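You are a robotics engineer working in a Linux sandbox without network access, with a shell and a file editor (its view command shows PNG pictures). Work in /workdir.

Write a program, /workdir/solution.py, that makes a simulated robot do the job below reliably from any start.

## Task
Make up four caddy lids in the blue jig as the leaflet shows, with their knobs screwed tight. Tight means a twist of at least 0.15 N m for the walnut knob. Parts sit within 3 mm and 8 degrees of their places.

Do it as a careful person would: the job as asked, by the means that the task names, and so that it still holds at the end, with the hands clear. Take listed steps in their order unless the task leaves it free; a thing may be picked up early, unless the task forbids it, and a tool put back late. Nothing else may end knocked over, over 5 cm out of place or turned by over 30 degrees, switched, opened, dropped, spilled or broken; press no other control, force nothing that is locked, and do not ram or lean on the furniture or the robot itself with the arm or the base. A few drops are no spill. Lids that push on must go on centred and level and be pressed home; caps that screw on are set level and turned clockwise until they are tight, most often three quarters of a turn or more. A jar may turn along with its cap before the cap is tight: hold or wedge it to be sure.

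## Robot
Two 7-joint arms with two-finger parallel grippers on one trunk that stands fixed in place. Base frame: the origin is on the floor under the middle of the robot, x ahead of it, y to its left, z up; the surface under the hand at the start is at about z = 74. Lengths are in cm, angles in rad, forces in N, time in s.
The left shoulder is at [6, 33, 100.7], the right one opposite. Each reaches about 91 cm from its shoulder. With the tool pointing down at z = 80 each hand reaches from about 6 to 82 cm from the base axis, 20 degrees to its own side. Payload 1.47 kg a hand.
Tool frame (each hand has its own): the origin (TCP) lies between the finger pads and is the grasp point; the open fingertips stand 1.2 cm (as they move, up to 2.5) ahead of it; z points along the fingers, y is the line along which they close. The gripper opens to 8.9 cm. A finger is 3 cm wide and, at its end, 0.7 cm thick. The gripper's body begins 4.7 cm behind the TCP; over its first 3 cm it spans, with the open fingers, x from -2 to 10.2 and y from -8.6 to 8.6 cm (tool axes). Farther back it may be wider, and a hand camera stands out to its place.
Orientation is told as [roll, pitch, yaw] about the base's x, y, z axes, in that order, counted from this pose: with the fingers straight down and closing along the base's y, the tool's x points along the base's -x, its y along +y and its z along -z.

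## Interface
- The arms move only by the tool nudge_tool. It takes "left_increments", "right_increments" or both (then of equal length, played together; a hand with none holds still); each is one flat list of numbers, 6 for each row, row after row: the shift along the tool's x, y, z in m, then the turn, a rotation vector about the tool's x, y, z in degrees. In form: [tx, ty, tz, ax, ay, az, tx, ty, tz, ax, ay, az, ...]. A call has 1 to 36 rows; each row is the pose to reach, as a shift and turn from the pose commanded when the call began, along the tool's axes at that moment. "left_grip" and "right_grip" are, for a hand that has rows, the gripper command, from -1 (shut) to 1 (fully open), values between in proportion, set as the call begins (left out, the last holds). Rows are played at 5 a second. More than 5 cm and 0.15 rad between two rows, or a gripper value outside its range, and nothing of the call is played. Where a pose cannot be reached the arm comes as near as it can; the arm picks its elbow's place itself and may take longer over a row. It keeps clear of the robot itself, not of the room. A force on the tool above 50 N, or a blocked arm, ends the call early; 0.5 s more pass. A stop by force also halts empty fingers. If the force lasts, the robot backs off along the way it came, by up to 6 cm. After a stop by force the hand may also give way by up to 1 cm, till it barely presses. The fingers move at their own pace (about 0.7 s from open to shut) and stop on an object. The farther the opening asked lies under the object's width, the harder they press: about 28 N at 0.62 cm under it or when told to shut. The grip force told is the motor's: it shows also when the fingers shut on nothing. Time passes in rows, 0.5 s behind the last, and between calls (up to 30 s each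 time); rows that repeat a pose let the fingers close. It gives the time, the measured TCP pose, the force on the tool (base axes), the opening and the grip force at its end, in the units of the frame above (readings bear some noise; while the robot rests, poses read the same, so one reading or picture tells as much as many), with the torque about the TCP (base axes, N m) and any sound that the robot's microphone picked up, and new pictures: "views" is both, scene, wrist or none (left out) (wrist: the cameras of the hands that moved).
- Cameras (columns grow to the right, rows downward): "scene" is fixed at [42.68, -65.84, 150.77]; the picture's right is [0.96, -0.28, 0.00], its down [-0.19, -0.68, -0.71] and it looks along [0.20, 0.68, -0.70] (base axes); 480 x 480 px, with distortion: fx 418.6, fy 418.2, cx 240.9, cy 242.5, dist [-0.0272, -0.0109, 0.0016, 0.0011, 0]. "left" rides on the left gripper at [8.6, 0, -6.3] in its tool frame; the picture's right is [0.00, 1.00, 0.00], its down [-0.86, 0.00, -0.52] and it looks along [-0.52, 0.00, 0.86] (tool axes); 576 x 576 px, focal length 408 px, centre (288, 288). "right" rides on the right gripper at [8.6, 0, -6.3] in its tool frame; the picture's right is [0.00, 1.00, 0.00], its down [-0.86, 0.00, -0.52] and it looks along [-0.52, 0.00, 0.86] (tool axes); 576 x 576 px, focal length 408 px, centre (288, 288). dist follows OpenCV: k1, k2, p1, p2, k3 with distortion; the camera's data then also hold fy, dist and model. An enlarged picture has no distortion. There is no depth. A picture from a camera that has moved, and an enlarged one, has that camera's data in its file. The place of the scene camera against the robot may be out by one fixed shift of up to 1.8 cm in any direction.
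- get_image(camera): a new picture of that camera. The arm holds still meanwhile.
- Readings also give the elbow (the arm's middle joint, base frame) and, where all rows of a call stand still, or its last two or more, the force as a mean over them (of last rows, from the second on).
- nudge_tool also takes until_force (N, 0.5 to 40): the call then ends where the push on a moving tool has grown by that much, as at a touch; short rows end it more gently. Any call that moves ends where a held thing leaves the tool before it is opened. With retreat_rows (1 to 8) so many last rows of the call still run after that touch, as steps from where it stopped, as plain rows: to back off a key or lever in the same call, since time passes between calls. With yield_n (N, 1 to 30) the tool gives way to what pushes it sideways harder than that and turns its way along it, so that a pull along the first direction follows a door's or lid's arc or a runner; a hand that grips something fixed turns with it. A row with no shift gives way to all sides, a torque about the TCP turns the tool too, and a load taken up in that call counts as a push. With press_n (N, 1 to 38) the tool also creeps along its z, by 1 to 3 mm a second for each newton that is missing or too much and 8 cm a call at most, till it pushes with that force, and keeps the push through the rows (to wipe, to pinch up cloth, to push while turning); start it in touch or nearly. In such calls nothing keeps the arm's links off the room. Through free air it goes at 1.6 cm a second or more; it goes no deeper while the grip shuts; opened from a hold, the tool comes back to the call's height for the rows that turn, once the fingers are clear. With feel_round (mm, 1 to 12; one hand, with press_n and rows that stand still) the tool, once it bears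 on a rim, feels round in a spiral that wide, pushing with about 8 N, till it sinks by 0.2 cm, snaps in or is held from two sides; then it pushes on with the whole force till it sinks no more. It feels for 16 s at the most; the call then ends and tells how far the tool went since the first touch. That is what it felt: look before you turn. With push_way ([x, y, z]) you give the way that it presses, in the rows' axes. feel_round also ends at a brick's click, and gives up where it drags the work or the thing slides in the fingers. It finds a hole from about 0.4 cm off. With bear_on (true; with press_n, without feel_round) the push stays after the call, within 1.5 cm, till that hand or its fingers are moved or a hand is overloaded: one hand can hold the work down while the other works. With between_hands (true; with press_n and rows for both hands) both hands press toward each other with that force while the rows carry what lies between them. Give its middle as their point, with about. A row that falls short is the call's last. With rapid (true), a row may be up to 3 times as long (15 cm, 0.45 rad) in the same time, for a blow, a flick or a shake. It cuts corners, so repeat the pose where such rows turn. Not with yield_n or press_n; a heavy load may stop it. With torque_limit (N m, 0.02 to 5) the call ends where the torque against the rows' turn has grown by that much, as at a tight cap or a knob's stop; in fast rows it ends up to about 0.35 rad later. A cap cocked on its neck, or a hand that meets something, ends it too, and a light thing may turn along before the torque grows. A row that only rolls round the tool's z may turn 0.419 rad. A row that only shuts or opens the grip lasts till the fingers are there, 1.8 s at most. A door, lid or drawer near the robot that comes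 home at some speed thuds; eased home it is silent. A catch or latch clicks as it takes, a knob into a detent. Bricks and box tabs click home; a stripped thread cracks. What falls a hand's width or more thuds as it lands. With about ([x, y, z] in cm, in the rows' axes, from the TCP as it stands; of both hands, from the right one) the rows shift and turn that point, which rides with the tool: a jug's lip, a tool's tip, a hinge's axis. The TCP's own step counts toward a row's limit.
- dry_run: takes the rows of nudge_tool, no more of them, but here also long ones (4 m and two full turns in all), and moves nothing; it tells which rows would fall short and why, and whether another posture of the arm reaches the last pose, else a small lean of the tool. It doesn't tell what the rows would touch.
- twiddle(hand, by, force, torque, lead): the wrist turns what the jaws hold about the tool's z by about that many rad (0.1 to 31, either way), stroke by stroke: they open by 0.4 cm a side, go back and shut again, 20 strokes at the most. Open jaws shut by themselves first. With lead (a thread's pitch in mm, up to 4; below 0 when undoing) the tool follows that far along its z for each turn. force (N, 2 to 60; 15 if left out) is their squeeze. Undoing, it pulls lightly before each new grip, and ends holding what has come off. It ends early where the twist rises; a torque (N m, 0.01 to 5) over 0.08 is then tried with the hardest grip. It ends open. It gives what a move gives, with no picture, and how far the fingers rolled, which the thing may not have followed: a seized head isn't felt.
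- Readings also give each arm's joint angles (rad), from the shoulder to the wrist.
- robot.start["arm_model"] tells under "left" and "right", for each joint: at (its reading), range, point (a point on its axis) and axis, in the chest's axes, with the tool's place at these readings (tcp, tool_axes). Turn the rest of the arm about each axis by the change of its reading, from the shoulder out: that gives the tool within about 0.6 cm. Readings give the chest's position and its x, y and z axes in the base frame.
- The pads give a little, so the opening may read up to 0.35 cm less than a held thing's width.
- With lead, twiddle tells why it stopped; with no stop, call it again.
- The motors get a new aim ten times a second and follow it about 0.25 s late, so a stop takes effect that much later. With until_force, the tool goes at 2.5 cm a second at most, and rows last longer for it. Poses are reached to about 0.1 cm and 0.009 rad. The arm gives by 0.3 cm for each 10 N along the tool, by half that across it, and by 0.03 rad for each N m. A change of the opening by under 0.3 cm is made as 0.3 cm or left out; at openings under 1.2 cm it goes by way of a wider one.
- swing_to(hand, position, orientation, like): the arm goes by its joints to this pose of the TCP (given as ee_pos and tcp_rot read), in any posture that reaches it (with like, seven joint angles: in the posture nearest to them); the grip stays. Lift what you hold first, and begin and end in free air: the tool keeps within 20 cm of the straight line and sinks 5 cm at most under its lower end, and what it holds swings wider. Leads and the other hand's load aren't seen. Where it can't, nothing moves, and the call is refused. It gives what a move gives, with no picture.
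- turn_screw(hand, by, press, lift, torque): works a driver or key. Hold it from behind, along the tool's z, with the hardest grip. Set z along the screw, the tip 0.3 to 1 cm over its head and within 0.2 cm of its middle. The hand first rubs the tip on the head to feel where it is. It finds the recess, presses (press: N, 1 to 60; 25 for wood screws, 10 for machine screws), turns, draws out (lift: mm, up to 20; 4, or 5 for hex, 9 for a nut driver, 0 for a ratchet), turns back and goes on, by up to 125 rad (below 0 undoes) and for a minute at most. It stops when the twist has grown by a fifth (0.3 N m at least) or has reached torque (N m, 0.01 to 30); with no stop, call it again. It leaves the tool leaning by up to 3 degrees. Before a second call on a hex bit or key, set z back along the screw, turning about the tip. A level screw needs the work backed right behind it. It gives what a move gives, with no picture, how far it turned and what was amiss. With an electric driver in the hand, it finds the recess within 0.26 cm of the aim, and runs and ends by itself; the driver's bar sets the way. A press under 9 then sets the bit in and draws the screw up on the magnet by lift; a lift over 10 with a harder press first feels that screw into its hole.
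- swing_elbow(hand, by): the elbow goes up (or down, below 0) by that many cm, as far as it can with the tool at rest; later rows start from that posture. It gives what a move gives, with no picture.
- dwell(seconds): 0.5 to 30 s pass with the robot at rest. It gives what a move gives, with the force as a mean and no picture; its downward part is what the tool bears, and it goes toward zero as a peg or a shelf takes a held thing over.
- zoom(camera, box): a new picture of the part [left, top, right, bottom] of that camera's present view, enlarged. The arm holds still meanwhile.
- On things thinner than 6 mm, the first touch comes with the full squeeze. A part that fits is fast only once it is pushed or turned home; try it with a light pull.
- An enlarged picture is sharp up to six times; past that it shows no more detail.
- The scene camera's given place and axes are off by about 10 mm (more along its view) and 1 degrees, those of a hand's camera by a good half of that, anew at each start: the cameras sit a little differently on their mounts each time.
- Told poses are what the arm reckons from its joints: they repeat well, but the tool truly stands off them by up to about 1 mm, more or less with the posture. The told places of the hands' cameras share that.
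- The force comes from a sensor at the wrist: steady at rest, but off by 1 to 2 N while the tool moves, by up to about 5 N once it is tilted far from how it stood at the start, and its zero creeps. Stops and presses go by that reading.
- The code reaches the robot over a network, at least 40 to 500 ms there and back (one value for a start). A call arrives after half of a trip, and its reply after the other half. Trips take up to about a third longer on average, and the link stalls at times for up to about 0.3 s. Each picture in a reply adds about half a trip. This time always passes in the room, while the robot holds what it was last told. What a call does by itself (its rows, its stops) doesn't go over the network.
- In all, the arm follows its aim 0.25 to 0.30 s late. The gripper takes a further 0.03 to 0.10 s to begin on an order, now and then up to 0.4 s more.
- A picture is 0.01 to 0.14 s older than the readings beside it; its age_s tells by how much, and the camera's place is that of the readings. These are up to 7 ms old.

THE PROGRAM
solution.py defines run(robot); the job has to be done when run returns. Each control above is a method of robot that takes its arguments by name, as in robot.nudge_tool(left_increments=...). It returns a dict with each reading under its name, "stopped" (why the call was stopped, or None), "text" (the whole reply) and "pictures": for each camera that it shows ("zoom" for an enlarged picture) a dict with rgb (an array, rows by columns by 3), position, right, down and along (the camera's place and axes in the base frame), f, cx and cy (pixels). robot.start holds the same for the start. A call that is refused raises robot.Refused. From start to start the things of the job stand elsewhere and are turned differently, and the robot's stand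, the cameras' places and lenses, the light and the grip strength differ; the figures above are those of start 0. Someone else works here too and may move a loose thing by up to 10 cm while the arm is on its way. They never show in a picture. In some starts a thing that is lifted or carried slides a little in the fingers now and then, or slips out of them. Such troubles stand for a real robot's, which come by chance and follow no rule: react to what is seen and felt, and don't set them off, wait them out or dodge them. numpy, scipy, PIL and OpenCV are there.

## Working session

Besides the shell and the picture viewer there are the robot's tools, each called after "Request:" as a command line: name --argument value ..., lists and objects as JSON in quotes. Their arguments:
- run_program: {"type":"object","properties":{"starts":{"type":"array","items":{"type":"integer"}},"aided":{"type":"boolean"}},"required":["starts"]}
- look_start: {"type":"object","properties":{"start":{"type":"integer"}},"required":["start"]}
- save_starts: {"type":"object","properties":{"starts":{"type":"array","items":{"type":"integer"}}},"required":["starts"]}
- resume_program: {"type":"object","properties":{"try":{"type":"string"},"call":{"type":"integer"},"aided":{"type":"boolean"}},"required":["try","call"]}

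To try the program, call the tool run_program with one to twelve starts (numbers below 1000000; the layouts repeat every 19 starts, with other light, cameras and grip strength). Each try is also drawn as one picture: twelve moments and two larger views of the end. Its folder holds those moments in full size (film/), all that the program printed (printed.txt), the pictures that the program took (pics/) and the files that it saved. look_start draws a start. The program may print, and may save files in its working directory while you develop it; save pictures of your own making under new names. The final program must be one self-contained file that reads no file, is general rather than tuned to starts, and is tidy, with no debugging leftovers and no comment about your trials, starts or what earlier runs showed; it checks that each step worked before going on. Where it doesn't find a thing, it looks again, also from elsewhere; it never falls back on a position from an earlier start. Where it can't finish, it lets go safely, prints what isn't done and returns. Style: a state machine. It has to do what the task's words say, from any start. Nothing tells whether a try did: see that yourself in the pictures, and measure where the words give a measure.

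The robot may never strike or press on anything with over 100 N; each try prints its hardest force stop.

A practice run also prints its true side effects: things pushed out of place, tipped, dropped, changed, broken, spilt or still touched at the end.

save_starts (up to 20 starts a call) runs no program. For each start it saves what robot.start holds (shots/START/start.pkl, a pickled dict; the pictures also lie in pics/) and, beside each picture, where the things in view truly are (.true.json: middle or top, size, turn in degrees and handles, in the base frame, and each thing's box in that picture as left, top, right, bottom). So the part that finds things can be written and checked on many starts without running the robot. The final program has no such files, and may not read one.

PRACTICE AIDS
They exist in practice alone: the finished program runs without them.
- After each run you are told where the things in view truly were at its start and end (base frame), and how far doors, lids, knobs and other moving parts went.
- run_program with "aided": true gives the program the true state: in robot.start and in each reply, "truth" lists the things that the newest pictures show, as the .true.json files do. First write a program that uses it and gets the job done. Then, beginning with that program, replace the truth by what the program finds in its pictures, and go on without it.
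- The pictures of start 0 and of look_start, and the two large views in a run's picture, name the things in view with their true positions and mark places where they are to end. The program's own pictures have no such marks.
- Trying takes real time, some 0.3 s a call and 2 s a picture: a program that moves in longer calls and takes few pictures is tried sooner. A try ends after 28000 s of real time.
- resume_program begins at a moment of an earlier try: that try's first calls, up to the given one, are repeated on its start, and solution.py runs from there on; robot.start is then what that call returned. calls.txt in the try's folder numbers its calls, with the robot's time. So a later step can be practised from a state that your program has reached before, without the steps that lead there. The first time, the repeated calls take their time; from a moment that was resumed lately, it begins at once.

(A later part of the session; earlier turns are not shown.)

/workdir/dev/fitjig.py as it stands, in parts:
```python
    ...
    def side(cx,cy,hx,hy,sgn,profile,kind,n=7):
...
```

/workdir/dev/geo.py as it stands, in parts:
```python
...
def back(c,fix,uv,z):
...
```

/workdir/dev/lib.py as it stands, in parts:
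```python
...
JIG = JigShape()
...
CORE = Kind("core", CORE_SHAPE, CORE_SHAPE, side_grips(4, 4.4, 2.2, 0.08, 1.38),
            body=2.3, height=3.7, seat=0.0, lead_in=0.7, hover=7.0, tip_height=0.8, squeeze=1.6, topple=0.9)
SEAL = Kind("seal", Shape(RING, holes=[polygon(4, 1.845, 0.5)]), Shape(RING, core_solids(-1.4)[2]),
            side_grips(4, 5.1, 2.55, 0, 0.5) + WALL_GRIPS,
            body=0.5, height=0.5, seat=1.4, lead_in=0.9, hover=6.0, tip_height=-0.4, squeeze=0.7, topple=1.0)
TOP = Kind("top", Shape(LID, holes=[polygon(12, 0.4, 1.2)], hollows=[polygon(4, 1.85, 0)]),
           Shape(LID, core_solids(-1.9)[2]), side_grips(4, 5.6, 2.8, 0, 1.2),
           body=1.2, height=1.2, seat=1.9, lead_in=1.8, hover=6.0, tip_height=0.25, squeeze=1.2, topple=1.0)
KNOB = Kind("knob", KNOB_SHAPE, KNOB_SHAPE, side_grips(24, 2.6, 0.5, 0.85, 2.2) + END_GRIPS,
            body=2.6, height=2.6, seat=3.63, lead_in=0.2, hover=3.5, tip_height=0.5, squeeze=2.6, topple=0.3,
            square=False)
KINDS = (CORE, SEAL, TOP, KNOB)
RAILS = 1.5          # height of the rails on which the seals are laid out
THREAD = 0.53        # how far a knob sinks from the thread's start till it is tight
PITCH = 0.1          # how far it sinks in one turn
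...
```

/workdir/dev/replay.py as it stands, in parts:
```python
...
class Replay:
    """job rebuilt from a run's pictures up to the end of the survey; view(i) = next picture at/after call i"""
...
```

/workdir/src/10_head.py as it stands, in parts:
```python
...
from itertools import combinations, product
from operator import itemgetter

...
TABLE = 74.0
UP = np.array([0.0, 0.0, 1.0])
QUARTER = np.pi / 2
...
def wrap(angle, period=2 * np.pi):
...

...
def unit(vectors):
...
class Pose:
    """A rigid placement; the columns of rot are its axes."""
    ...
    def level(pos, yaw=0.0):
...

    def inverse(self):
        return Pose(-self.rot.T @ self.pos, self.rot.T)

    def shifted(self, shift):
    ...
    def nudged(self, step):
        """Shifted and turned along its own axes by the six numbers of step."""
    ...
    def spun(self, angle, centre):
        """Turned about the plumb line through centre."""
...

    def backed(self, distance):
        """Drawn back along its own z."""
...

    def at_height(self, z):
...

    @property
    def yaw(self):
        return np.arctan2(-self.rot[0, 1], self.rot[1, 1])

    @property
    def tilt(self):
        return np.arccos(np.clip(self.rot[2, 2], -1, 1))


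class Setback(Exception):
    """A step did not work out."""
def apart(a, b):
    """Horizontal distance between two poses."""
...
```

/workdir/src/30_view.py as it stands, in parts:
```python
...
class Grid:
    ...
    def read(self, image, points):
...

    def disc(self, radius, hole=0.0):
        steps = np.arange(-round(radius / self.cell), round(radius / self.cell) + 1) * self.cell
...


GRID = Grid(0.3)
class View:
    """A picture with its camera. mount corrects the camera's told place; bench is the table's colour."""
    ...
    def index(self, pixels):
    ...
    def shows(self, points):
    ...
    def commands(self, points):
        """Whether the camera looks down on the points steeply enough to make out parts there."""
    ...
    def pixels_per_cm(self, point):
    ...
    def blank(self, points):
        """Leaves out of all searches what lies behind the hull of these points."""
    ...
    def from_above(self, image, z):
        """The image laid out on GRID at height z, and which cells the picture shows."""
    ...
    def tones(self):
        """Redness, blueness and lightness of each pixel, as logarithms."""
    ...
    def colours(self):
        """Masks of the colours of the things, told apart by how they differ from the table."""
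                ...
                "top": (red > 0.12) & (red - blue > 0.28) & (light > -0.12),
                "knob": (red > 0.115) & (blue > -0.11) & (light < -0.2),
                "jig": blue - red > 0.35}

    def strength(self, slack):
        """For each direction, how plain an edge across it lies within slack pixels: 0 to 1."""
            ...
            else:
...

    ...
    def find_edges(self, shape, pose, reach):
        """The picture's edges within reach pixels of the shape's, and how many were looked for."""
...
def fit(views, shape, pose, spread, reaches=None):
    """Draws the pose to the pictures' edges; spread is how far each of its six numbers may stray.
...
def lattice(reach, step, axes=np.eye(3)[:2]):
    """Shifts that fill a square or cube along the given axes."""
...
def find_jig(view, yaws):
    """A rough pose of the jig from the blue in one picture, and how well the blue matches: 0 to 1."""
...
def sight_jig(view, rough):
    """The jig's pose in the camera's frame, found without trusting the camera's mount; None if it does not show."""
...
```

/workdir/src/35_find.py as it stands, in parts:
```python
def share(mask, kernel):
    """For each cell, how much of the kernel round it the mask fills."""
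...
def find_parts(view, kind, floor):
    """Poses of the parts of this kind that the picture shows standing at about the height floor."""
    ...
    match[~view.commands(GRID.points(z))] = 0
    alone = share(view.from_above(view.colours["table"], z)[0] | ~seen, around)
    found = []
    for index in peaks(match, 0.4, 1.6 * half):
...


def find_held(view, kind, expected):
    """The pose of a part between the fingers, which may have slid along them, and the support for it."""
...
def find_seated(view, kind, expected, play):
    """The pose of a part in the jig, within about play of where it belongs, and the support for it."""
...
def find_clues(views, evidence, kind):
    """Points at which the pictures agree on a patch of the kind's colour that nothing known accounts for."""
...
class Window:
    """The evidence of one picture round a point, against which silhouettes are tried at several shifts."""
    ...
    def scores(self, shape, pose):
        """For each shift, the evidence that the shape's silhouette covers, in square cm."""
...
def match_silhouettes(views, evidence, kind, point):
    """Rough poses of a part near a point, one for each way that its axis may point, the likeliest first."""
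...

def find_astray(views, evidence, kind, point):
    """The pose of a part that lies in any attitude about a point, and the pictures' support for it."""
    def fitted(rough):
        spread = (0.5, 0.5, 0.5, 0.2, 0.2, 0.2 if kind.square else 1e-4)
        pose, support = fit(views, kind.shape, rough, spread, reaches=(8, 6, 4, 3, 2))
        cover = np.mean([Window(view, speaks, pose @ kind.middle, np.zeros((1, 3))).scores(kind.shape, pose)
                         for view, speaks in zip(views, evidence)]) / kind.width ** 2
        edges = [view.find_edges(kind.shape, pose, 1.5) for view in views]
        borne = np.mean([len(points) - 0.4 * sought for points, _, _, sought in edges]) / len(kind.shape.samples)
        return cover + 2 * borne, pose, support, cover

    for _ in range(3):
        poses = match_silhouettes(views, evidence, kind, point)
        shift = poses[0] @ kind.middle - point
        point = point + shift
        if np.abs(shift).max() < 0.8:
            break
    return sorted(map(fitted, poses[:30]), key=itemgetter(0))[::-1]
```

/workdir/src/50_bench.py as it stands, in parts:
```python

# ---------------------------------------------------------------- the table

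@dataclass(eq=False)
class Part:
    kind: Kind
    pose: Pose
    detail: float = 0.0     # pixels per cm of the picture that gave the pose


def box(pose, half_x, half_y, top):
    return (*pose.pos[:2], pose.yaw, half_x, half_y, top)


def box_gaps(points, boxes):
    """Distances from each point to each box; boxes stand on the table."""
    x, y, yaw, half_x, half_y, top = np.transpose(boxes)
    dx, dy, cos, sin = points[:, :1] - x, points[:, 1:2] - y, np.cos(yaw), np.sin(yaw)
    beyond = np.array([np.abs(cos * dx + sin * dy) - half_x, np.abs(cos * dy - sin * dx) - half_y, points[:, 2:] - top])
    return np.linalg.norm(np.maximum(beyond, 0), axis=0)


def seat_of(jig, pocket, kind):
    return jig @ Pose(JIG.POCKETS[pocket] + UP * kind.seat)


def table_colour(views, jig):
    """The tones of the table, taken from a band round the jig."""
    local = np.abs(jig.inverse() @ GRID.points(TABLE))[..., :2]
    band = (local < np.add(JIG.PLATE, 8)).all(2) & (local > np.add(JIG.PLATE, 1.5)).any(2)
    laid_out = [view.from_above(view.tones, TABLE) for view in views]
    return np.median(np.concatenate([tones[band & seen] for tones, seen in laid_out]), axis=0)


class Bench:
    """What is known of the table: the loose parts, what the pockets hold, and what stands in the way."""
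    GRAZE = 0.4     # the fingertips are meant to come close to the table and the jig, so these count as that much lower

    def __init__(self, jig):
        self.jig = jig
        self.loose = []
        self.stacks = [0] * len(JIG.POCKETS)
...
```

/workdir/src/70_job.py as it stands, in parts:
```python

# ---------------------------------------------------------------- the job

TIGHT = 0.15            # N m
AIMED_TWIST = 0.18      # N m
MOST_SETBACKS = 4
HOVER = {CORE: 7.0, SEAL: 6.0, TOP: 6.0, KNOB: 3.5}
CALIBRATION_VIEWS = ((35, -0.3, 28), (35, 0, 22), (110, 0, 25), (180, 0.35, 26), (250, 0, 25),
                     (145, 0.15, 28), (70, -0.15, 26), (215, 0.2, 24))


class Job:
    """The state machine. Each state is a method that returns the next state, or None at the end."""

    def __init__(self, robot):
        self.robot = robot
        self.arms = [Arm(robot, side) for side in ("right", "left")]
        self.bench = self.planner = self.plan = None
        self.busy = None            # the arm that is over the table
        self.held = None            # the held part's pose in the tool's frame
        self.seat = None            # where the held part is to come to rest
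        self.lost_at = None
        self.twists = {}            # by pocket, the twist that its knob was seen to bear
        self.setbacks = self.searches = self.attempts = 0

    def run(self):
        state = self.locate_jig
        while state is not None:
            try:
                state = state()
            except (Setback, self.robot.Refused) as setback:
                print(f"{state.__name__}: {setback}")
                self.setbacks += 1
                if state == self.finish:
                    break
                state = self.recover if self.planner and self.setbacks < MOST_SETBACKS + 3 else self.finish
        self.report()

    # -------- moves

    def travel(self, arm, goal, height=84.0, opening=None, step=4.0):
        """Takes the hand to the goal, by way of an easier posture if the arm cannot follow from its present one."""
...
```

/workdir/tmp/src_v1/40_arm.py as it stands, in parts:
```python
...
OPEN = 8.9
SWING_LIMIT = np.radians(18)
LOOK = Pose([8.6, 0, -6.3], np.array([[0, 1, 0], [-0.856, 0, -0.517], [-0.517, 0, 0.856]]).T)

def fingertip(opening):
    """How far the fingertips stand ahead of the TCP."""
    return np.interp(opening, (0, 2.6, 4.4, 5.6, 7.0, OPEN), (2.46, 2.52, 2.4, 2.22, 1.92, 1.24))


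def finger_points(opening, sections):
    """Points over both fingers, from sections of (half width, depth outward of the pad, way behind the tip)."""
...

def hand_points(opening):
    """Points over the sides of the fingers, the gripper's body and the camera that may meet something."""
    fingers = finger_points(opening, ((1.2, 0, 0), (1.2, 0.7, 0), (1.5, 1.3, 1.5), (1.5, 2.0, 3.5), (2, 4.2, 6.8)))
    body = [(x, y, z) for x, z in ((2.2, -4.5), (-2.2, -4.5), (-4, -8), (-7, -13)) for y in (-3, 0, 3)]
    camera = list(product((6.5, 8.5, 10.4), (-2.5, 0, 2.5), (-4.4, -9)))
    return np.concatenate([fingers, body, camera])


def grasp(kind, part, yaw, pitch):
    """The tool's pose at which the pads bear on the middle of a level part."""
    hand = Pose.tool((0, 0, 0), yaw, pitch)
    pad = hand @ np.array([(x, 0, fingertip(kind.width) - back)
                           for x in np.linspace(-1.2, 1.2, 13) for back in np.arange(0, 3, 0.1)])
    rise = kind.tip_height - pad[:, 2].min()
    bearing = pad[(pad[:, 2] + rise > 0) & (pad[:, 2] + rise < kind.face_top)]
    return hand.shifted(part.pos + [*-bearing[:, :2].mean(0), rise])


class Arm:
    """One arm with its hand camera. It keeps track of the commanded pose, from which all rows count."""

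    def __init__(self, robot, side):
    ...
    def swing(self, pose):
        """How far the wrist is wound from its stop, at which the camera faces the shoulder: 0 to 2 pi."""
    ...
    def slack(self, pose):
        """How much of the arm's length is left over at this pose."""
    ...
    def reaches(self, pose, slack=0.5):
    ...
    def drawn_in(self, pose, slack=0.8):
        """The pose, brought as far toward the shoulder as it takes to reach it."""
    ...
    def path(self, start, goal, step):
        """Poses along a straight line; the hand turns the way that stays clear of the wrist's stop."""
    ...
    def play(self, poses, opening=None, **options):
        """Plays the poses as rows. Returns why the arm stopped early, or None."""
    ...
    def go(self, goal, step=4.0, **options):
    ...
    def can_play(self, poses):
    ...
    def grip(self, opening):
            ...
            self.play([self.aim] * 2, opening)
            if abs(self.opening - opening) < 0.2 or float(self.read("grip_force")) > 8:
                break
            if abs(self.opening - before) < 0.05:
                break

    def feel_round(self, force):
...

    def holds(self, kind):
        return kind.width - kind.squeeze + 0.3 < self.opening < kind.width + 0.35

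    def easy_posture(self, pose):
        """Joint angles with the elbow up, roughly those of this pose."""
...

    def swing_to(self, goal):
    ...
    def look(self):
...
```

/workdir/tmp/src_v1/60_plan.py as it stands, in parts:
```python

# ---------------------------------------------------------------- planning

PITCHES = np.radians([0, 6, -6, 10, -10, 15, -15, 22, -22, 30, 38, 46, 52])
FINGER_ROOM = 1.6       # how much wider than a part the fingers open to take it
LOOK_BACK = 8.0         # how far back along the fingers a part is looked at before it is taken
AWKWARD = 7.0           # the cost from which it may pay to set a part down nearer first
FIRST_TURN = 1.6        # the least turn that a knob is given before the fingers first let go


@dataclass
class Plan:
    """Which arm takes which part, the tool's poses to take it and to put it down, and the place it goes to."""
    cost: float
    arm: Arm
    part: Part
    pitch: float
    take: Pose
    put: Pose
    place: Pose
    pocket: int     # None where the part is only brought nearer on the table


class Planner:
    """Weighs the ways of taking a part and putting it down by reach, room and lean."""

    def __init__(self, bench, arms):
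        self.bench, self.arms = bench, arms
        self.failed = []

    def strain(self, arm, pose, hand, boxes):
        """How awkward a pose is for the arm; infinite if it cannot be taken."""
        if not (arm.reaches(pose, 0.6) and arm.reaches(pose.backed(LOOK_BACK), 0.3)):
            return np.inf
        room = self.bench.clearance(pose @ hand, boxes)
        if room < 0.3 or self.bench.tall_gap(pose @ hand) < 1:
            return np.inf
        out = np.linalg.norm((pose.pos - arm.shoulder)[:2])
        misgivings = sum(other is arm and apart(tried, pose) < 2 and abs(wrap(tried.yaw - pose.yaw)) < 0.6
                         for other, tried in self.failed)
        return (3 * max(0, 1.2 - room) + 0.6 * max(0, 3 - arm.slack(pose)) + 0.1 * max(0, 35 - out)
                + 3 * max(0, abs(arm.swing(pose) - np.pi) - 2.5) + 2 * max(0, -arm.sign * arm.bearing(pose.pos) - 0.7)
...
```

View /workdir/tmp/a.png

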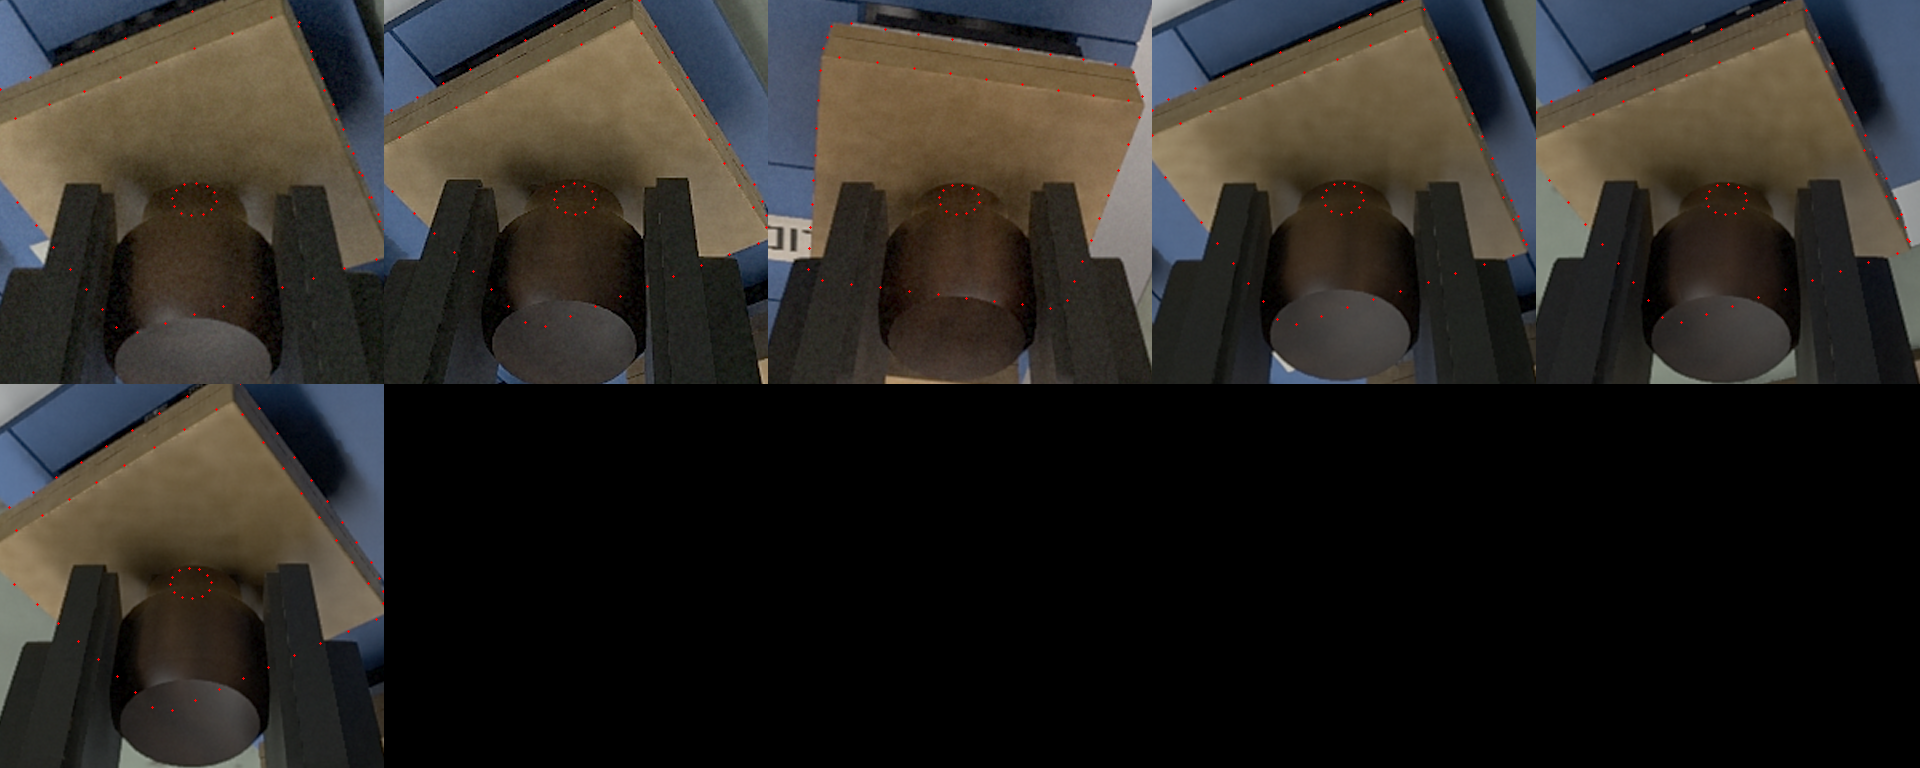

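```bash
cd /workdir; cat > tmp/ed.py <<'E'
def sub(f,a,b,n=1):
    f='/workdir/src/'+f if '/' not in f else f
    s=open(f).read(); assert a in s,(f,a); open(f,'w').write(s.replace(a,b) if n==0 else s.replace(a,b,n))
def between(f,a,b,new):
    f='/workdir/src/'+f if '/' not in f else f
    s=open(f).read(); i=s.index(a); j=s.index(b,i+1) if b else len(s); open(f,'w').write(s[:i]+new+s[j:])
E
PYTHONPATH=tmp python - <<'E'
from ed import *
f='35_find.py'
sub(f,'''    alone = share(view.from_above(view.colours["table"], z)[0] | ~seen, around)
''','''    table = view.from_above(view.colours["table"], z)[0]
    alone = share(table | ~seen, around)
    if kind is SEAL:
        match[(share(table, GRID.disc(1.2)) > 0.5) != (floor == TABLE)] = 0
''')
between(f,'def find_astray',None,'''def find_astray(views, evidence, kind, point):
    """The pose of a part that lies in any attitude about a point, and how well it accounts for the pictures."""
    def fitted(rough):
        spread = (0.5, 0.5, 0.5, 0.2, 0.2, 0.2 if kind.square else 1e-4)
        pose, _ = fit(views, kind.shape, rough, spread, reaches=(8, 6, 4, 3, 2))
        cover = np.mean([Window(view, speaks, pose @ kind.middle, np.zeros((1, 3))).scores(kind.shape, pose)
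                         for view, speaks in zip(views, evidence)])
        edges = [view.find_edges(kind.shape, pose, 1.5) for view in views]
        borne = np.mean([len(points) - 0.4 * sought for points, _, _, sought in edges])
        return pose, cover / kind.width ** 2 + 2 * borne / len(kind.shape.samples)

    for _ in range(3):
        poses = match_silhouettes(views, evidence, kind, point)
        shift = poses[0] @ kind.middle - point
        point = point + shift
        if np.abs(shift).max() < 0.8:
            break
    return max(map(fitted, poses[:30]), key=itemgetter(1))


def find_rise(view, resting):
    """How far a top has been lifted from where it rested."""
    pose = view.search(TOP.shape, [resting.shifted(UP * 0.2)], lattice(0.35, 0.05, np.eye(3)), 0.05)
    pose, _ = fit([view], TOP.shape, pose, (0.3, 0.3, 0.3, 0.02, 0.02, 0.03))
    return pose.pos[2] - resting.pos[2]
''')

f='40_arm.py'
between(f,'def hand_points','class Arm','''def hand_points(opening):
    """Points over the fingers, and a little outside the gripper's body and the camera, that may meet something."""
    fingers = finger_points(opening, ((1.2, 0, 0), (1.2, 0.7, 0), (1.4, 0, 0.8), (1.4, 1.0, 0.8), (1.5, 0, 1.6),
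                                      (1.5, 1.3, 1.6), (1.5, 1.7, 2.6), (1.5, 2.0, 3.5), (1.7, 3.1, 5.1),
                                      (2, 4.2, 6.8)))
    ribs = ((2.4, 3, -4.4), (-2.4, 3, -4.4), (-5.7, 2, -7.7), (-5.7, 2, -12.8), (-4.4, 3, -19), (0, 5.8, -17),
            (6.5, 2, -4.4), (8.5, 2, -4.4), (10.6, 2, -4.4), (10.6, 2, -9))
    return np.concatenate([fingers, [(x, side * half, z) for x, half, z in ribs for side in (-1, 0, 1)]])


def grasp(kind, part, yaw, pitch):
    """The tool's pose at which the pads bear on the middle of a level part in the usual way."""
    hand, grip = Pose.tool((0, 0, 0), yaw, pitch), kind.grips[0]
    pad = hand @ np.array([(x, 0, fingertip(kind.width) - back)
                           for x in np.linspace(-1.2, 1.2, 13) for back in np.arange(0, 3, 0.1)])
    rise = max(kind.tip_height, TABLE + 0.1 - part.pos[2]) - pad[:, 2].min()
    bearing = pad[np.abs(pad[:, 2] + rise - grip.frame.pos[2]) < grip.halves[1]]
    return hand.shifted(part.pos + [*-bearing[:, :2].mean(0), rise])


''')
sub(f,'''

def fingertip(''','''WRIST = np.array([(x, y, z) for x, z in ((-11.5, -22.5), (-7.6, -20)) for y in (-4, 0, 4)])


def fingertip(''')
between(f,'    def holds(self','    def easy_posture','''    @property
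    def pressing(self):
        """Whether the fingers press on something."""
        return float(self.read("grip_force")) > 8 and self.opening > 0.3

''')
sub(f,'''or float(self.read("grip_force")) > 8:
                break
            if abs(self.opening - before) < 0.05:
                break''','''or abs(self.opening - before) < 0.05 or self.pressing:
                break''')

open('src/50_bench.py','w').write('''

# ---------------------------------------------------------------- the table

STEEP = 4       # a gap above something counts so many times a gap beside it, as heights are known better


@dataclass(eq=False)
class Part:
    kind: Kind
    pose: Pose
    detail: float = 0.0     # pixels per cm of the picture that gave the pose
    astray: bool = False    # it does not stand level on the table or on the rails
    pocket: int = None      # for a knob that stands on a stud, that stud's pocket


def box(pose, half_x, half_y, top):
    return (*pose.pos[:2], pose.yaw, half_x, half_y, top)


def part_boxes(kind, pose):
    """Upright boxes round the solids of a part."""
    rows = []
    for solid in kind.shape.solids:
        corners = Pose.level((0, 0, 0), -pose.yaw) @ (pose @ solid.rings.reshape(-1, 3))
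        low, high = corners.min(0), corners.max(0)
        middle = Pose.level((0, 0, 0), pose.yaw) @ Pose((low + high) / 2)
        rows.append(box(middle, *(high - low)[:2] / 2, high[2]))
    return rows


def box_gaps(points, boxes):
    """Distances from each point to each box; boxes stand on the table."""
    x, y, yaw, half_x, half_y, top = np.transpose(boxes)
    dx, dy, cos, sin = points[:, :1] - x, points[:, 1:2] - y, np.cos(yaw), np.sin(yaw)
    beyond = np.array([np.abs(cos * dx + sin * dy) - half_x, np.abs(cos * dy - sin * dx) - half_y,
                       STEEP * (points[:, 2:] - top)])
    return np.linalg.norm(np.maximum(beyond, 0), axis=0)


def room(points, boxes):
    """How near the points come to the table or to a box."""
    return min(box_gaps(points, boxes).min(), STEEP * (points[:, 2].min() - TABLE))


def seat_of(jig, pocket, kind):
    return jig @ Pose(JIG.POCKETS[pocket] + UP * kind.seat)


def sits(kind, pose, seat):
    """Whether a part at this pose counts as lying at that seat."""
    off = seat.inverse() @ pose
    if kind is KNOB:
        return apart(pose, seat) < 0.5 and abs(off.pos[2]) < 0.9 and off.tilt < 0.3
    return np.linalg.norm(off.pos) < 0.3 and off.tilt < 0.07 and abs(wrap(off.yaw, QUARTER)) < 0.1


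def table_colour(views, jig):
    """The tones of the table, taken from a band round the jig."""
    local = np.abs(jig.inverse() @ GRID.points(TABLE))[..., :2]
    band = (local < np.add(JIG.PLATE, 8)).all(2) & (local > np.add(JIG.PLATE, 1.5)).any(2)
    laid_out = [view.from_above(view.tones, TABLE) for view in views]
    return np.median(np.concatenate([tones[band & seen] for tones, seen in laid_out]), axis=0)


class Bench:
    """What is known of the table: the loose parts, what the pockets hold, and what stands in the way."""

    def __init__(self, jig):
        self.jig = jig
        self.loose = []
        self.stacks = [0] * len(JIG.POCKETS)
        self.rails = []
        self.rail_yaw = None
        self.bare, self.low, self.surface = np.zeros((3, *GRID.x.shape), bool)
        self.from_leaflet = self.from_others = np.full(GRID.x.shape, np.inf)
        self.low |= GRID.round(jig.pos, np.hypot(*JIG.PLATE) + 1)

    @property
    def due(self):
        """The kind of part that is to go in next, or None once all are in."""
        return (*KINDS, None)[min(self.stacks)]

    def open_pockets(self, kind):
        return [pocket for pocket, count in enumerate(self.stacks) if count == KINDS.index(kind)]

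    def parts(self, kind):
        return [part for part in self.loose if part.kind is kind]

    def missing(self):
        """Whether a part that is due is neither in the jig nor known on the table."""
        return self.due is not None and len(self.parts(self.due)) < len(self.open_pockets(self.due))

    def seated(self, jig, but=None):
        """The kind and pose of the parts in the jig, save those of one pocket."""
        return [(kind, seat_of(jig, pocket, kind))
                for pocket, count in enumerate(self.stacks) if pocket != but for kind in KINDS[:count]]

    def standing(self, without=None):
        """The kind and pose of every part whose place is known, save one."""
        return [(part.kind, part.pose) for part in self.loose if part is not without] + self.seated(self.jig)

    # -------- pictures

    def hide_stacks(self, view, jig, but=None):
        for kind, pose in self.seated(jig, but):
            view.blank(pose @ (kind.shape.corners * 1.05))

    def evidence(self, view):
        """For each pixel, how much it speaks for or against a part that is due and not yet known: -1 to 1."""
        alike, hidden = ~GRID.read(self.surface, view.ground), np.zeros_like(view.clear)
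        for kind, pose in self.standing():
            outline = view.outline(pose @ (kind.shape.corners * 1.06 - UP * 0.05))
            hidden |= outline
            alike |= (outline > 0) & (kind is self.due)
        if self.due is SEAL:
            for patch in JIG.PALE_PATCHES:
                alike |= view.outline(self.jig @ patch) > 0
        return np.float32(np.where(view.colours[self.due.name], ~alike, 0.6 * hidden - 1) * view.clear)

    def note_table(self, view):
        """Adds the bare table that the picture shows. Whatever large thing hides the rest counts as tall."""
        table, seen = view.from_above(view.colours["table"], TABLE)
        self.bare |= cv2.morphologyEx(np.uint8(table & seen), cv2.MORPH_OPEN, GRID.disc(0.9)) > 0
        unknown = np.uint8(~(self.bare | self.low))
        tall = (cv2.morphologyEx(unknown, cv2.MORPH_OPEN, GRID.disc(4.5))
                | cv2.morphologyEx(unknown, cv2.MORPH_OPEN, np.ones_like(GRID.disc(4.2))))
        self.surface = tall == 0
        tall &= np.maximum.accumulate(self.surface, axis=0)
        behind_jig = np.abs(GRID.y - self.jig.pos[1]) < 30
        self.from_leaflet, self.from_others = (cv2.distanceTransform(1 - tall * part, cv2.DIST_L2, 5) * GRID.cell
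                                               for part in (behind_jig, ~behind_jig))

    def note_parts(self, view, kind):
        """Brings the list of loose parts up to date with the picture. Returns those that it shows."""
        shown = []
        for floor in (TABLE + RAILS, TABLE) if kind is SEAL else (TABLE,):
            for pose in find_parts(view, kind, floor):
                seen = Part(kind, pose, view.pixels_per_cm(pose.pos))
                part = next((part for part in self.parts(kind) if apart(pose, part.pose) < 0.8 * kind.width), seen)
                if part.astray or part in shown:
                    continue
                if part is seen:
                    self.loose.append(part)
                elif seen.detail > 0.8 * part.detail or apart(pose, part.pose) > 0.8:
                    part.pose, part.detail = pose, seen.detail
                shown.append(part)
        for part in self.parts(kind):
            if part not in shown and not part.astray and view.colour_share(kind, part.pose) < 0.1:
                self.loose.remove(part)
        if kind is SEAL:
            self.note_rails()
        return shown

    def note_rails(self):
        """The seals lie in pairs on two rails, and closer together along a rail than across."""
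        poses = [part.pose for part in self.parts(SEAL) if part.pose.pos[2] > TABLE + RAILS / 2 and not part.astray]
        if len(poses) >= 3 and self.rail_yaw is None:
            first, second = min(combinations(poses, 2), key=lambda pair: apart(*pair))
            self.rail_yaw = np.arctan2(*(second.pos - first.pos)[1::-1])
        for pose in poses:
            self.low |= GRID.round(pose.pos, 6)
        if self.rail_yaw is not None:
            self.rails = [rail for rail in self.rails if all(apart(rail, pose) > 3 for pose in poses)]
            self.rails += [Pose.level(pose.pos, self.rail_yaw) for pose in poses]

    def recount(self, views):
        """Strikes from the stacks those parts of whose colour none of the pictures shows anything."""
        for pocket in range(len(self.stacks)):
            for kind in KINDS[:self.stacks[pocket]][::-1]:
                if not all(view.colour_share(kind, seat_of(self.jig, pocket, kind)) < 0.05 for view in views):
                    break
                self.stacks[pocket] -= 1

    # -------- room

    def tall_gap(self, points):
        """How near the points come to anything tall. The leaflet leans back; the rest counts as upright."""
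        lean = 0.5 * np.maximum(points[..., 2:] - TABLE - 1.5, 0) * (1, 0, 0)
        return min(GRID.read(self.from_others, points).min(), GRID.read(self.from_leaflet, points - lean).min())

    def boxes(self, without=None):
        """Everything low that stands on the table, save one part."""
        floor = TABLE + JIG.FLOOR
        rows = [box(self.jig, *JIG.PLATE, floor + 0.2), box(self.jig, *JIG.BODY, floor + JIG.DEPTH)]
        for rail in self.rails:
            rows += [box(rail, 4.2, 1.6, TABLE + RAILS), box(rail, 4.2, 4.6, TABLE + 0.4)]
        return np.array(rows + [row for kind, pose in self.standing(without) for row in part_boxes(kind, pose)])

    def clear_height(self):
        """A height at which a part may be carried over everything low."""
        return max(self.boxes()[:, 5].max(), TABLE + CORE.height) + 1.1

    def free_spots(self, near, count=6):
        """Some places on the bare table with room for a part and the fingers, as near to a point as may be."""
        solid = cv2.morphologyEx(np.uint8(self.bare), cv2.MORPH_CLOSE, GRID.disc(1.5))
        points = GRID.points(TABLE)[::6, ::6][cv2.erode(solid, GRID.disc(6))[::6, ::6] > 0]
        points = points[box_gaps(points, self.boxes()).min(1) > 6.5]
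        spots = []
        while len(points) and len(spots) < count:
            spots.append(points[np.linalg.norm(points - near, axis=1).argmin()])
            points = points[np.linalg.norm(points - spots[-1], axis=1) > 6]
        return spots
''')
f='30_view.py'
sub(f,'''    def disc(self, radius''','''    def round(self, point, radius):
        return np.hypot(self.x - point[0], self.y - point[1]) < radius

    def disc(self, radius''')
sub(f,'''    def strength(self, slack):''','''    def colour_share(self, kind, pose):
        """How much of the outline of a part at this pose has its colour; NaN if the picture cannot tell."""
        corners = pose @ kind.shape.corners
        if not (self.shows(corners).all() and self.commands(pose.pos)):
            return np.nan
        return self.colours[kind.name][self.outline(corners) > 0].mean()

    def strength(self, slack):''')
sub(f,''' & (light < -0.2),
                "jig": blue - red > 0.35}''',''' & (light < -0.2)}''')

open('src/60_plan.py','w').write('''

# ---------------------------------------------------------------- planning

PITCHES = np.radians([0, 6, -6, 10, -10, 15, -15, 22, -22, 30, -30, 38, 46, 52])
FINGER_ROOM = 1.6       # how much wider than a part the fingers open to take it
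LOOK_BACK = 8.0         # how far back along the fingers a part is looked at before it is taken
AWKWARD = 8.0           # the cost from which it may pay to set a part down nearer first
FIRST_TURN = 1.6        # the least turn that a knob is given before the fingers first let go


@dataclass
class Plan:
    """Which arm takes which part, and the tool's poses to take it and to put it down."""
    cost: float
    arm: Arm
    part: Part
    take: Pose
    put: Pose
    width: float            # of what the fingers close on
    opening: float          # with which they come down
    pocket: int = None      # None where the part is put down on the table
    pitch: float = 0.0      # how the hand leans over the pocket


def in_hand(part, take):
    """A part's pose in the frame of the tool that takes it, with its y turned to the closing line."""
    held = take.inverse() @ part
    return held @ Pose.level((0, 0, 0), held.inverse().yaw)


class Planner:
    """Weighs the ways of taking a part and putting it down by reach, room and lean."""

    def __init__(self, bench, arms):
        self.bench, self.arms = bench, arms
        self.failed = []

    def crowding(self, pose, hand, boxes):
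        """How hemmed in the hand is at a pose and on its way there; infinite if it does not fit."""
        gap = min(self.bench.tall_gap(pose.backed(back) @ hand) for back in (0, LOOK_BACK / 2, LOOK_BACK))
        low = room(pose @ np.concatenate([hand, WRIST]), boxes) if gap > 0.5 else 0
        return 3 * max(0, 1.2 - low) + 2 * max(0, 2 - gap) if low > 0.3 else np.inf

    def strain(self, arm, pose):
        """How awkward a pose is for the arm; infinite if it cannot be taken."""
        if not (arm.reaches(pose, 0.6) and arm.reaches(pose.backed(LOOK_BACK), 0.3)):
            return np.inf
        out = np.linalg.norm((pose.backed(10).pos - arm.shoulder)[:2])
        misgivings = sum(other is arm and apart(tried, pose) < 2 and np.trace(tried.rot.T @ pose.rot) > 2.7
                         for other, tried in self.failed)
        return (0.6 * max(0, 3 - arm.slack(pose)) + 0.1 * max(0, 35 - out) + 3 * misgivings
                + 3 * max(0, abs(arm.swing(pose) - np.pi) - 2.5) + 2 * max(0, -arm.sign * arm.bearing(pose.pos) - 0.7))

    def scope(self, arm, pose, axis, way):
        """How far the hand can turn about the plumb line through axis: anticlockwise for way 1."""
        hand, angle = hand_points(KNOB.width + FINGER_ROOM), 0.0
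        while angle < 6:
            turned = pose.spun(way * (angle + 0.1), axis)
            if (arm.slack(turned) < 0.5 or abs(arm.swing(turned) - np.pi) > np.pi - SWING_LIMIT - 0.15
                    or self.bench.tall_gap(turned @ hand) < 1):
                break
            angle += 0.1
        return angle

    # -------- straight into the jig

    def grasps(self, arm, kind, place, pitch, boxes, turning=False):
        """Usual tool poses for a level part, each with its cost. With turning there is room to start a thread."""
        hand, options = hand_points(kind.width + FINGER_ROOM), []
        for yaw in place.yaw + np.arange(0, 2 * np.pi - 0.01, QUARTER if kind.square else np.pi / 12):
            pose = grasp(kind, place, yaw, pitch)
            cost = self.strain(arm, pose)
            if cost < np.inf:
                cost += self.crowding(pose, hand, boxes)
            if turning and cost < np.inf:
                scope = self.scope(arm, pose, place.pos, -1)
                cost += 0.3 * max(0, 4 - scope) if scope >= FIRST_TURN else np.inf
            if cost < np.inf:
                options.append((cost, pose))
        return options

    def direct(self, parts):
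        """The cheapest plan for each pair of a part and a pocket."""
        plans, kind = {}, self.bench.due
        boxes = {part: self.bench.boxes(part) for part in (*parts, None)}
        for pitch, arm in product(PITCHES[np.abs(PITCHES) < np.radians(16 if kind is KNOB else 31)], self.arms):
            takes = [(*option, part) for part in parts
                     for option in self.grasps(arm, kind, part.pose, pitch, boxes[part])]
            puts = [(*option, pocket) for pocket in self.bench.open_pockets(kind) if takes for option in
                    self.grasps(arm, kind, seat_of(arm.jig, pocket, kind), pitch, boxes[None], turning=kind is KNOB)]
            for (first, take, part), (second, put, pocket) in product(takes, puts):
                cost = 7 * abs(pitch) + first + second + 0.15 * abs(wrap(take.yaw - put.yaw))
                if (part, pocket) not in plans or cost < plans[part, pocket].cost:
                    plans[part, pocket] = Plan(cost, arm, part, take, put, kind.width, kind.width + FINGER_ROOM,
                                               pocket, pitch)
        return plans

    def in_place(self, part):
        """The plan for screwing on a knob that stands on its stud."""
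        place, boxes = Pose(part.pose.pos), self.bench.boxes(part)
        plans = [Plan(cost + 7 * abs(pitch), arm, part, pose, pose, KNOB.width, KNOB.width + FINGER_ROOM,
                      part.pocket, pitch)
                 for pitch, arm in product(PITCHES[:7], self.arms)
                 for cost, pose in self.grasps(arm, KNOB, place, pitch, boxes, turning=True)]
        return min(plans, key=attrgetter("cost"), default=None)

    # -------- by way of the table

    def takes(self, part):
        """Yields cost, pose, width and opening of the ways in which a hand fits on a part as it lies."""
        boxes = self.bench.boxes(part)
        for grip, spare in product(part.kind.grips, (FINGER_ROOM, 0.8)):
            frame, tip = part.pose @ grip.frame, fingertip(grip.width)
            roll = np.arcsin(np.clip(frame.rot[2, 1], -1, 1))
            face = frame @ (lattice(1, 0.2, np.eye(3)[[0, 2]]) * (grip.halves[0], 0, grip.halves[1]) * 0.91)
            hand = np.concatenate([hand_points(grip.width + spare), finger_points(grip.width, ((1.2, 0, 0),))])
            for pitch, aside in product(PITCHES if abs(roll) < 0.75 else (), (0, 0.9, -0.9)):
                for depth in np.arange(1.2, -2.5, -0.15):
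                    pose = Pose.tool(frame.pos, frame.yaw, pitch, roll).nudged([aside, 0, depth - tip, 0, 0, 0])
                    across, _, along = (pose.inverse() @ face).T
                    area = 4 * np.prod(grip.halves) * np.mean((np.abs(across) < 1.2) & (along < tip))
                    if area < 0.3:
                        break
                    cost = self.crowding(pose, hand, boxes)
                    if cost < np.inf:
                        yield (cost + grip.cost + 2 * (FINGER_ROOM - spare) + 3 * abs(pitch) + 5 * abs(roll)
                               + abs(aside) + 4 * max(0, 1.2 - area), pose, grip.width, grip.width + spare)
                        break

    @staticmethod
    def rests(kind, held, opening):
        """Costs and tool poses, the best first, for letting a held part go over the origin so that it ends upright.

        A part that cannot be turned so far at once is laid on its side.
        """
        hand, options = hand_points(opening), []
        for pitch in np.radians(np.arange(-30, 61, 3)):
            tool = Pose.tool((0, 0, 0), 0, pitch)
            part = tool @ held
            under = (part @ kind.shape.corners)[:, 2].min()
            drop = max(0, under - (tool @ hand)[:, 2].min() + 0.1)
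            tilt = min(part.tilt, np.pi - part.tilt) if kind is SEAL else part.tilt
            cost = 5 * tilt / kind.topple if tilt < kind.topple else 14 + 8 * abs(tilt - QUARTER)
            options.append((cost + 3 * drop + 2 * abs(pitch),
                            tool.shifted([*-(part @ kind.middle)[:2], drop - under])))
        return sorted(options, key=itemgetter(0))

    def set_down(self, arm, kind, held, opening, start):
        """Cost and tool pose for putting a held part down at a free place that is handy for the arm."""
        handy = arm.shoulder + 55 * unit((self.bench.jig.pos - arm.shoulder) * (1, 0.5, 0))
        hand, boxes, best = hand_points(opening), self.bench.boxes(), (np.inf, None)
        for (cost, rest), spot, yaw in product(self.rests(kind, held, opening)[:8], self.bench.free_spots(handy),
                                               start.yaw + np.arange(12) * np.pi / 6):
            put = Pose.level(spot, yaw) @ rest
            lean = -put.rot[:2, 2] @ unit((put.pos - arm.shoulder)[:2]) + np.linalg.norm(put.rot[:2, 2])
            cost += self.strain(arm, put) + 0.04 * apart(put, start) + 0.3 * abs(wrap(yaw - start.yaw))
            cost += 2 * (2 * np.linalg.norm(put.rot[:2, 2]) - lean) * 0 + 3 * lean
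            if cost < best[0]:
                best = min(best, (cost + self.crowding(put, hand, boxes), put), key=itemgetter(0))
        return best

    def relay(self, part):
        """The plan that brings a part, however it lies, to a free and handy place on the table."""
        options = []
        for cost, take, width, opening in self.takes(part):
            held = in_hand(part.pose, take)
            strain, arm = min(((self.strain(arm, take), arm) for arm in self.arms), key=itemgetter(0))
            if strain < np.inf:
                options.append((cost + strain + self.rests(part.kind, held, opening)[0][0],
                                Plan(cost + strain, arm, part, take, None, width, opening)))
        plans = []
        for _, plan in sorted(options, key=itemgetter(0))[:6]:
            cost, put = self.set_down(plan.arm, part.kind, in_hand(part.pose, plan.take), plan.opening, plan.take)
            if put is not None:
                plans.append(replace(plan, cost=plan.cost + cost, put=put))
        return min(plans, key=attrgetter("cost"), default=None)

    def next_plan(self, busy):
        """Shares the parts out among the pockets and picks the next move; parts that lie astray come first."""
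        parts, pockets = self.bench.parts(self.bench.due), self.bench.open_pockets(self.bench.due)
        for part in parts:
            plan = part.astray and (self.relay(part) if part.pocket is None else self.in_place(part))
            if plan:
                return plan
        parts = [part for part in parts if not part.astray]
        direct = self.direct(parts)
        costs = [[min(direct[part, pocket].cost, AWKWARD) if (part, pocket) in direct else AWKWARD
                  for pocket in pockets] for part in parts]
        pairs = [(parts[i], pockets[k]) for i, k in zip(*linear_sum_assignment(np.reshape(costs, (-1, len(pockets)))))]
        plans = [direct[pair] for pair in pairs if pair in direct]
        if all(plan.cost >= AWKWARD for plan in plans):
            relays = [self.relay(part) for part, _ in pairs]
            plans += [replace(plan, cost=plan.cost + 2) for plan in relays if plan]
        return min(plans, key=lambda plan: plan.cost + 2 * (plan.arm is not busy), default=None)

    # -------- ways

    def kept_clear(self, arm, pose):
        """The pose, brought as far toward the shoulder as it takes to reach it and to stay off tall things."""
        pose, hand = arm.drawn_in(pose), hand_points(OPEN)
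        for _ in range(15):
            if self.bench.tall_gap(pose @ hand) > 2:
                break
            pose = pose.shifted(unit((arm.shoulder - pose.pos) * (1, 1, 0)))
        return pose

    def route(self, arm, goal, height, step, opening):
        """Poses up to a height, across and down to the goal, drawn in as far as tall things and the reach ask."""
        hand, start = hand_points(opening), arm.aim
        over = [pose.at_height(max(pose.pos[2], height)) for pose in (start, goal)]
        routes = []
        for inward in (0, 5, 10, 16, 24):
            drawn = [pose.shifted(inward * unit((arm.shoulder - pose.pos) * (1, 1, 0))) for pose in over]
            stops = [start]
            for stop in (over[0], *drawn, over[1]):
                if np.linalg.norm(stop.pos - stops[-1].pos) > 0.5 and np.linalg.norm(stop.pos - goal.pos) > 0.5:
                    stops.append(stop)
            poses = [pose for a, b in zip(stops, stops[1:] + [goal]) for pose in arm.path(a, b, step)]
            margins = np.array([min(self.bench.tall_gap(pose @ hand), 5 * arm.slack(pose)) for pose in poses])
            routes.append((np.square(np.maximum(2 - margins, 0)).sum() + 0.1 * inward, poses))
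        return min(routes, key=itemgetter(0))[1]
''')
sub('60_plan.py','''            lean = -put.rot[:2, 2] @ unit((put.pos - arm.shoulder)[:2]) + np.linalg.norm(put.rot[:2, 2])
            cost += self.strain(arm, put) + 0.04 * apart(put, start) + 0.3 * abs(wrap(yaw - start.yaw))
            cost += 2 * (2 * np.linalg.norm(put.rot[:2, 2]) - lean) * 0 + 3 * lean
''','''            cost += self.strain(arm, put) + 0.04 * apart(put, start) + 0.3 * abs(wrap(yaw - start.yaw))
''')
sub('60_plan.py','''        return (0.6 * max(0, 3 - arm.slack(pose)) + 0.1 * max(0, 35 - out) + 3 * misgivings
''','''        askew = np.linalg.norm(pose.rot[:2, 2]) - pose.rot[:2, 2] @ unit((pose.pos - arm.shoulder)[:2])
        return (0.6 * max(0, 3 - arm.slack(pose)) + 0.1 * max(0, 35 - out) + 3 * misgivings + 2 * askew ** 2
''')
sub('10_head.py','import itemgetter','import attrgetter, itemgetter')

open('src/70_job.py','w').write('''

# ---------------------------------------------------------------- the job

TIGHT = 0.15            # N m
AIMED_TWIST = 0.18      # N m
PATIENCE = 20           # how many tries and setbacks in a row may bring no part into the jig
# Viewpoints: how far the wrist is wound in degrees, how the hand leans, and the camera's distance.
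CALIBRATION_VIEWS = ((35, -0.3, 28), (35, 0, 22), (110, 0, 25), (180, 0.35, 26), (250, 0, 25),
                     (145, 0.15, 28), (70, -0.15, 26), (215, 0.2, 24))
CLOSE_VIEWS = ((35, 0.1, 21), (115, 0.1, 21), (180, 0.5, 21), (245, 0.1, 21))
WIDE_VIEWS = ((30, 0.15, 36), (75, 0.15, 30))


class Job:
    """The state machine. Each state is a method that returns the next state, or None at the end."""

    def __init__(self, robot):
        self.robot = robot
        self.arms = [Arm(robot, side) for side in ("right", "left")]
        self.bench = self.planner = self.plan = None
        self.busy = None            # the arm that is over the table
        self.held = None            # the held part's pose in the tool's frame
        self.seat = None            # where the held part is to come to rest
        self.leads = []             # points that call for a close look
        self.inspected = []         # points that have had one since a part was last lost
        self.twists = {}            # by pocket, the twist that its knob was seen to bear
        self.idle_twist = 0.0       # what the wrist reads with the fingers open
        self.fruitless = self.searches = self.attempts = 0

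    def run(self):
        state = self.locate_jig
        while state is not None:
            try:
                state = state()
            except (Setback, self.robot.Refused) as setback:
                print(f"{state.__name__}: {setback}")
                self.fruitless += 1
                if state == self.finish:
                    break
                state = self.recover if self.planner and self.fruitless < PATIENCE + 4 else self.finish
        self.report()

    # -------- moves

    def travel(self, arm, goal, height=84.0, opening=None, step=4.0):
        """Takes the hand to the goal, by way of an easier posture if the arm cannot follow from its present one."""
        def route():
            if self.planner is None:
                return arm.path(arm.aim, goal, step)
            return self.planner.route(arm, goal, height, step, arm.opening if opening is None else opening)

        poses = route()
        if not arm.can_play(poses):
            self.move(arm, arm.path(arm.aim, self.high_over(arm, arm.aim), step))
            arm.swing_to(self.high_over(arm, goal))
            poses = route()
            if not arm.can_play(poses):
                raise Setback(f"the {arm.side} hand cannot get there")
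        self.move(arm, poses, opening)

    def high_over(self, arm, pose):
        high = arm.drawn_in(pose.at_height(max(pose.pos[2], 97)), 8)
        return self.planner.kept_clear(arm, high) if self.planner else high

    @staticmethod
    def move(arm, poses, opening=None):
        stopped = arm.play(poses, opening)
        if stopped:
            raise Setback(f"the {arm.side} hand did not arrive: {stopped}")

    @staticmethod
    def lower(arm, goal, force, step):
        """Goes straight to the goal until a touch. Returns how far short of it the hand stopped."""
        arm.go(goal, step, until_force=force)
        return np.linalg.norm(arm.pose.pos - goal.pos)

    def park(self, arm):
        place = np.array([36, arm.sign * 50, 100.0])
        self.travel(arm, Pose.tool(place, arm.bearing(place) + arm.sign * 0.7), height=92.0)

    def call_in(self, arm):
        """Gives the room over the table to this arm."""
        if self.busy is not arm:
            for other in self.arms:
                if other is not arm and self.busy in (other, None):
                    self.park(other)
            self.busy = arm

    def handiest(self, point):
        return min(self.arms, key=lambda arm: np.linalg.norm(point - arm.shoulder) - 5 * (arm is self.busy))

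    def view_of(self, arm, point, swing, pitch, distance):
        """A picture of a point from one of the viewpoints."""
        hand = Pose.tool((0, 0, 0), arm.bearing(point) + arm.sign * np.radians(swing), pitch)
        camera = hand @ LOOK
        hand = hand.shifted(point - distance * camera.rot[:, 2] - camera.pos)
        self.call_in(arm)
        self.travel(arm, self.planner.kept_clear(arm, hand) if self.planner else arm.drawn_in(hand), opening=OPEN)
        return arm.look()

    def note(self, arm, view):
        """Takes in what a picture shows of the table. Returns the loose parts in it."""
        self.bench.hide_stacks(view, arm.jig)
        shown = [part for kind in KINDS[min(self.bench.stacks):] for part in self.bench.note_parts(view, kind)]
        self.bench.note_table(view)
        self.bench.loose = [part for part in self.bench.loose if self.bench.tall_gap(part.pose.pos) > 0]
        return [part for part in shown if part in self.bench.loose]

    def lose_track(self, point):
        """A part has been left somewhere about this point."""
        self.leads, self.inspected, self.searches = [np.r_[point[:2], TABLE + 1.5]], [], 0

    def follow(self, clues):
        self.leads += [clue for clue in clues if any(arm.slack(Pose.tool(clue, 0, 0.8)) > -10 for arm in self.arms)
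                       and all(np.linalg.norm((clue - point)[:2]) > 5 for point in self.inspected + self.leads)]

    def count_in(self, pocket):
        self.bench.stacks[pocket] += 1
        self.fruitless = self.searches = 0
        self.inspected = []
        self.leads = [] if self.bench.due else [self.bench.jig.pos]

    def height_over_seat(self):
        return (self.plan.arm.pose @ self.held).pos[2] - self.seat.pos[2]

    def confirm_hold(self):
        if not self.plan.arm.pressing:
            raise Setback(f"the {self.plan.part.kind.name} is not in the {self.plan.arm.side} hand")

    # -------- states: finding things

    def locate_jig(self):
        yaws = np.radians(np.arange(-90, 90, 6))
        jig, match = max((find_jig(View(picture), yaws) for picture in self.robot.start["pictures"].values()),
                         key=itemgetter(1))
        for arm, ahead, aside in product(self.arms, (55, 70), (0, 25)):
            if match < 0.6:
                view = self.view_of(arm, np.array([ahead, arm.sign * aside, TABLE]), 35, 0.15, 45)
                jig, match = find_jig(view, yaws)
        if match < 0.6:
            raise Setback("the jig is nowhere to be seen")
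        self.bench = Bench(jig)
        return self.calibrate

    def calibrate(self):
        """Finds how one hand's camera sits from views of the jig, then surveys that hand's side of the table."""
        arm = next(arm for arm in self.arms if arm.jig is None)
        views, sightings = [], []
        for viewpoint in CALIBRATION_VIEWS:
            if len(sightings) < 5:
                views.append(self.view_of(arm, self.bench.jig.pos, *viewpoint))
                sighted = sight_jig(views[-1], self.bench.jig)
                if sighted:
                    sightings.append((views[-1].told, sighted))
        if len(sightings) < 4:
            raise Setback(f"the {arm.side} camera does not make out the jig")
        arm.mount, arm.jig = calibrate(sightings, self.bench.jig)
        self.bench.jig = arm.jig
        for view in views:
            view.camera = view.told.nudged(arm.mount)
        arm.bench = table_colour(views, arm.jig)
        for view in views:
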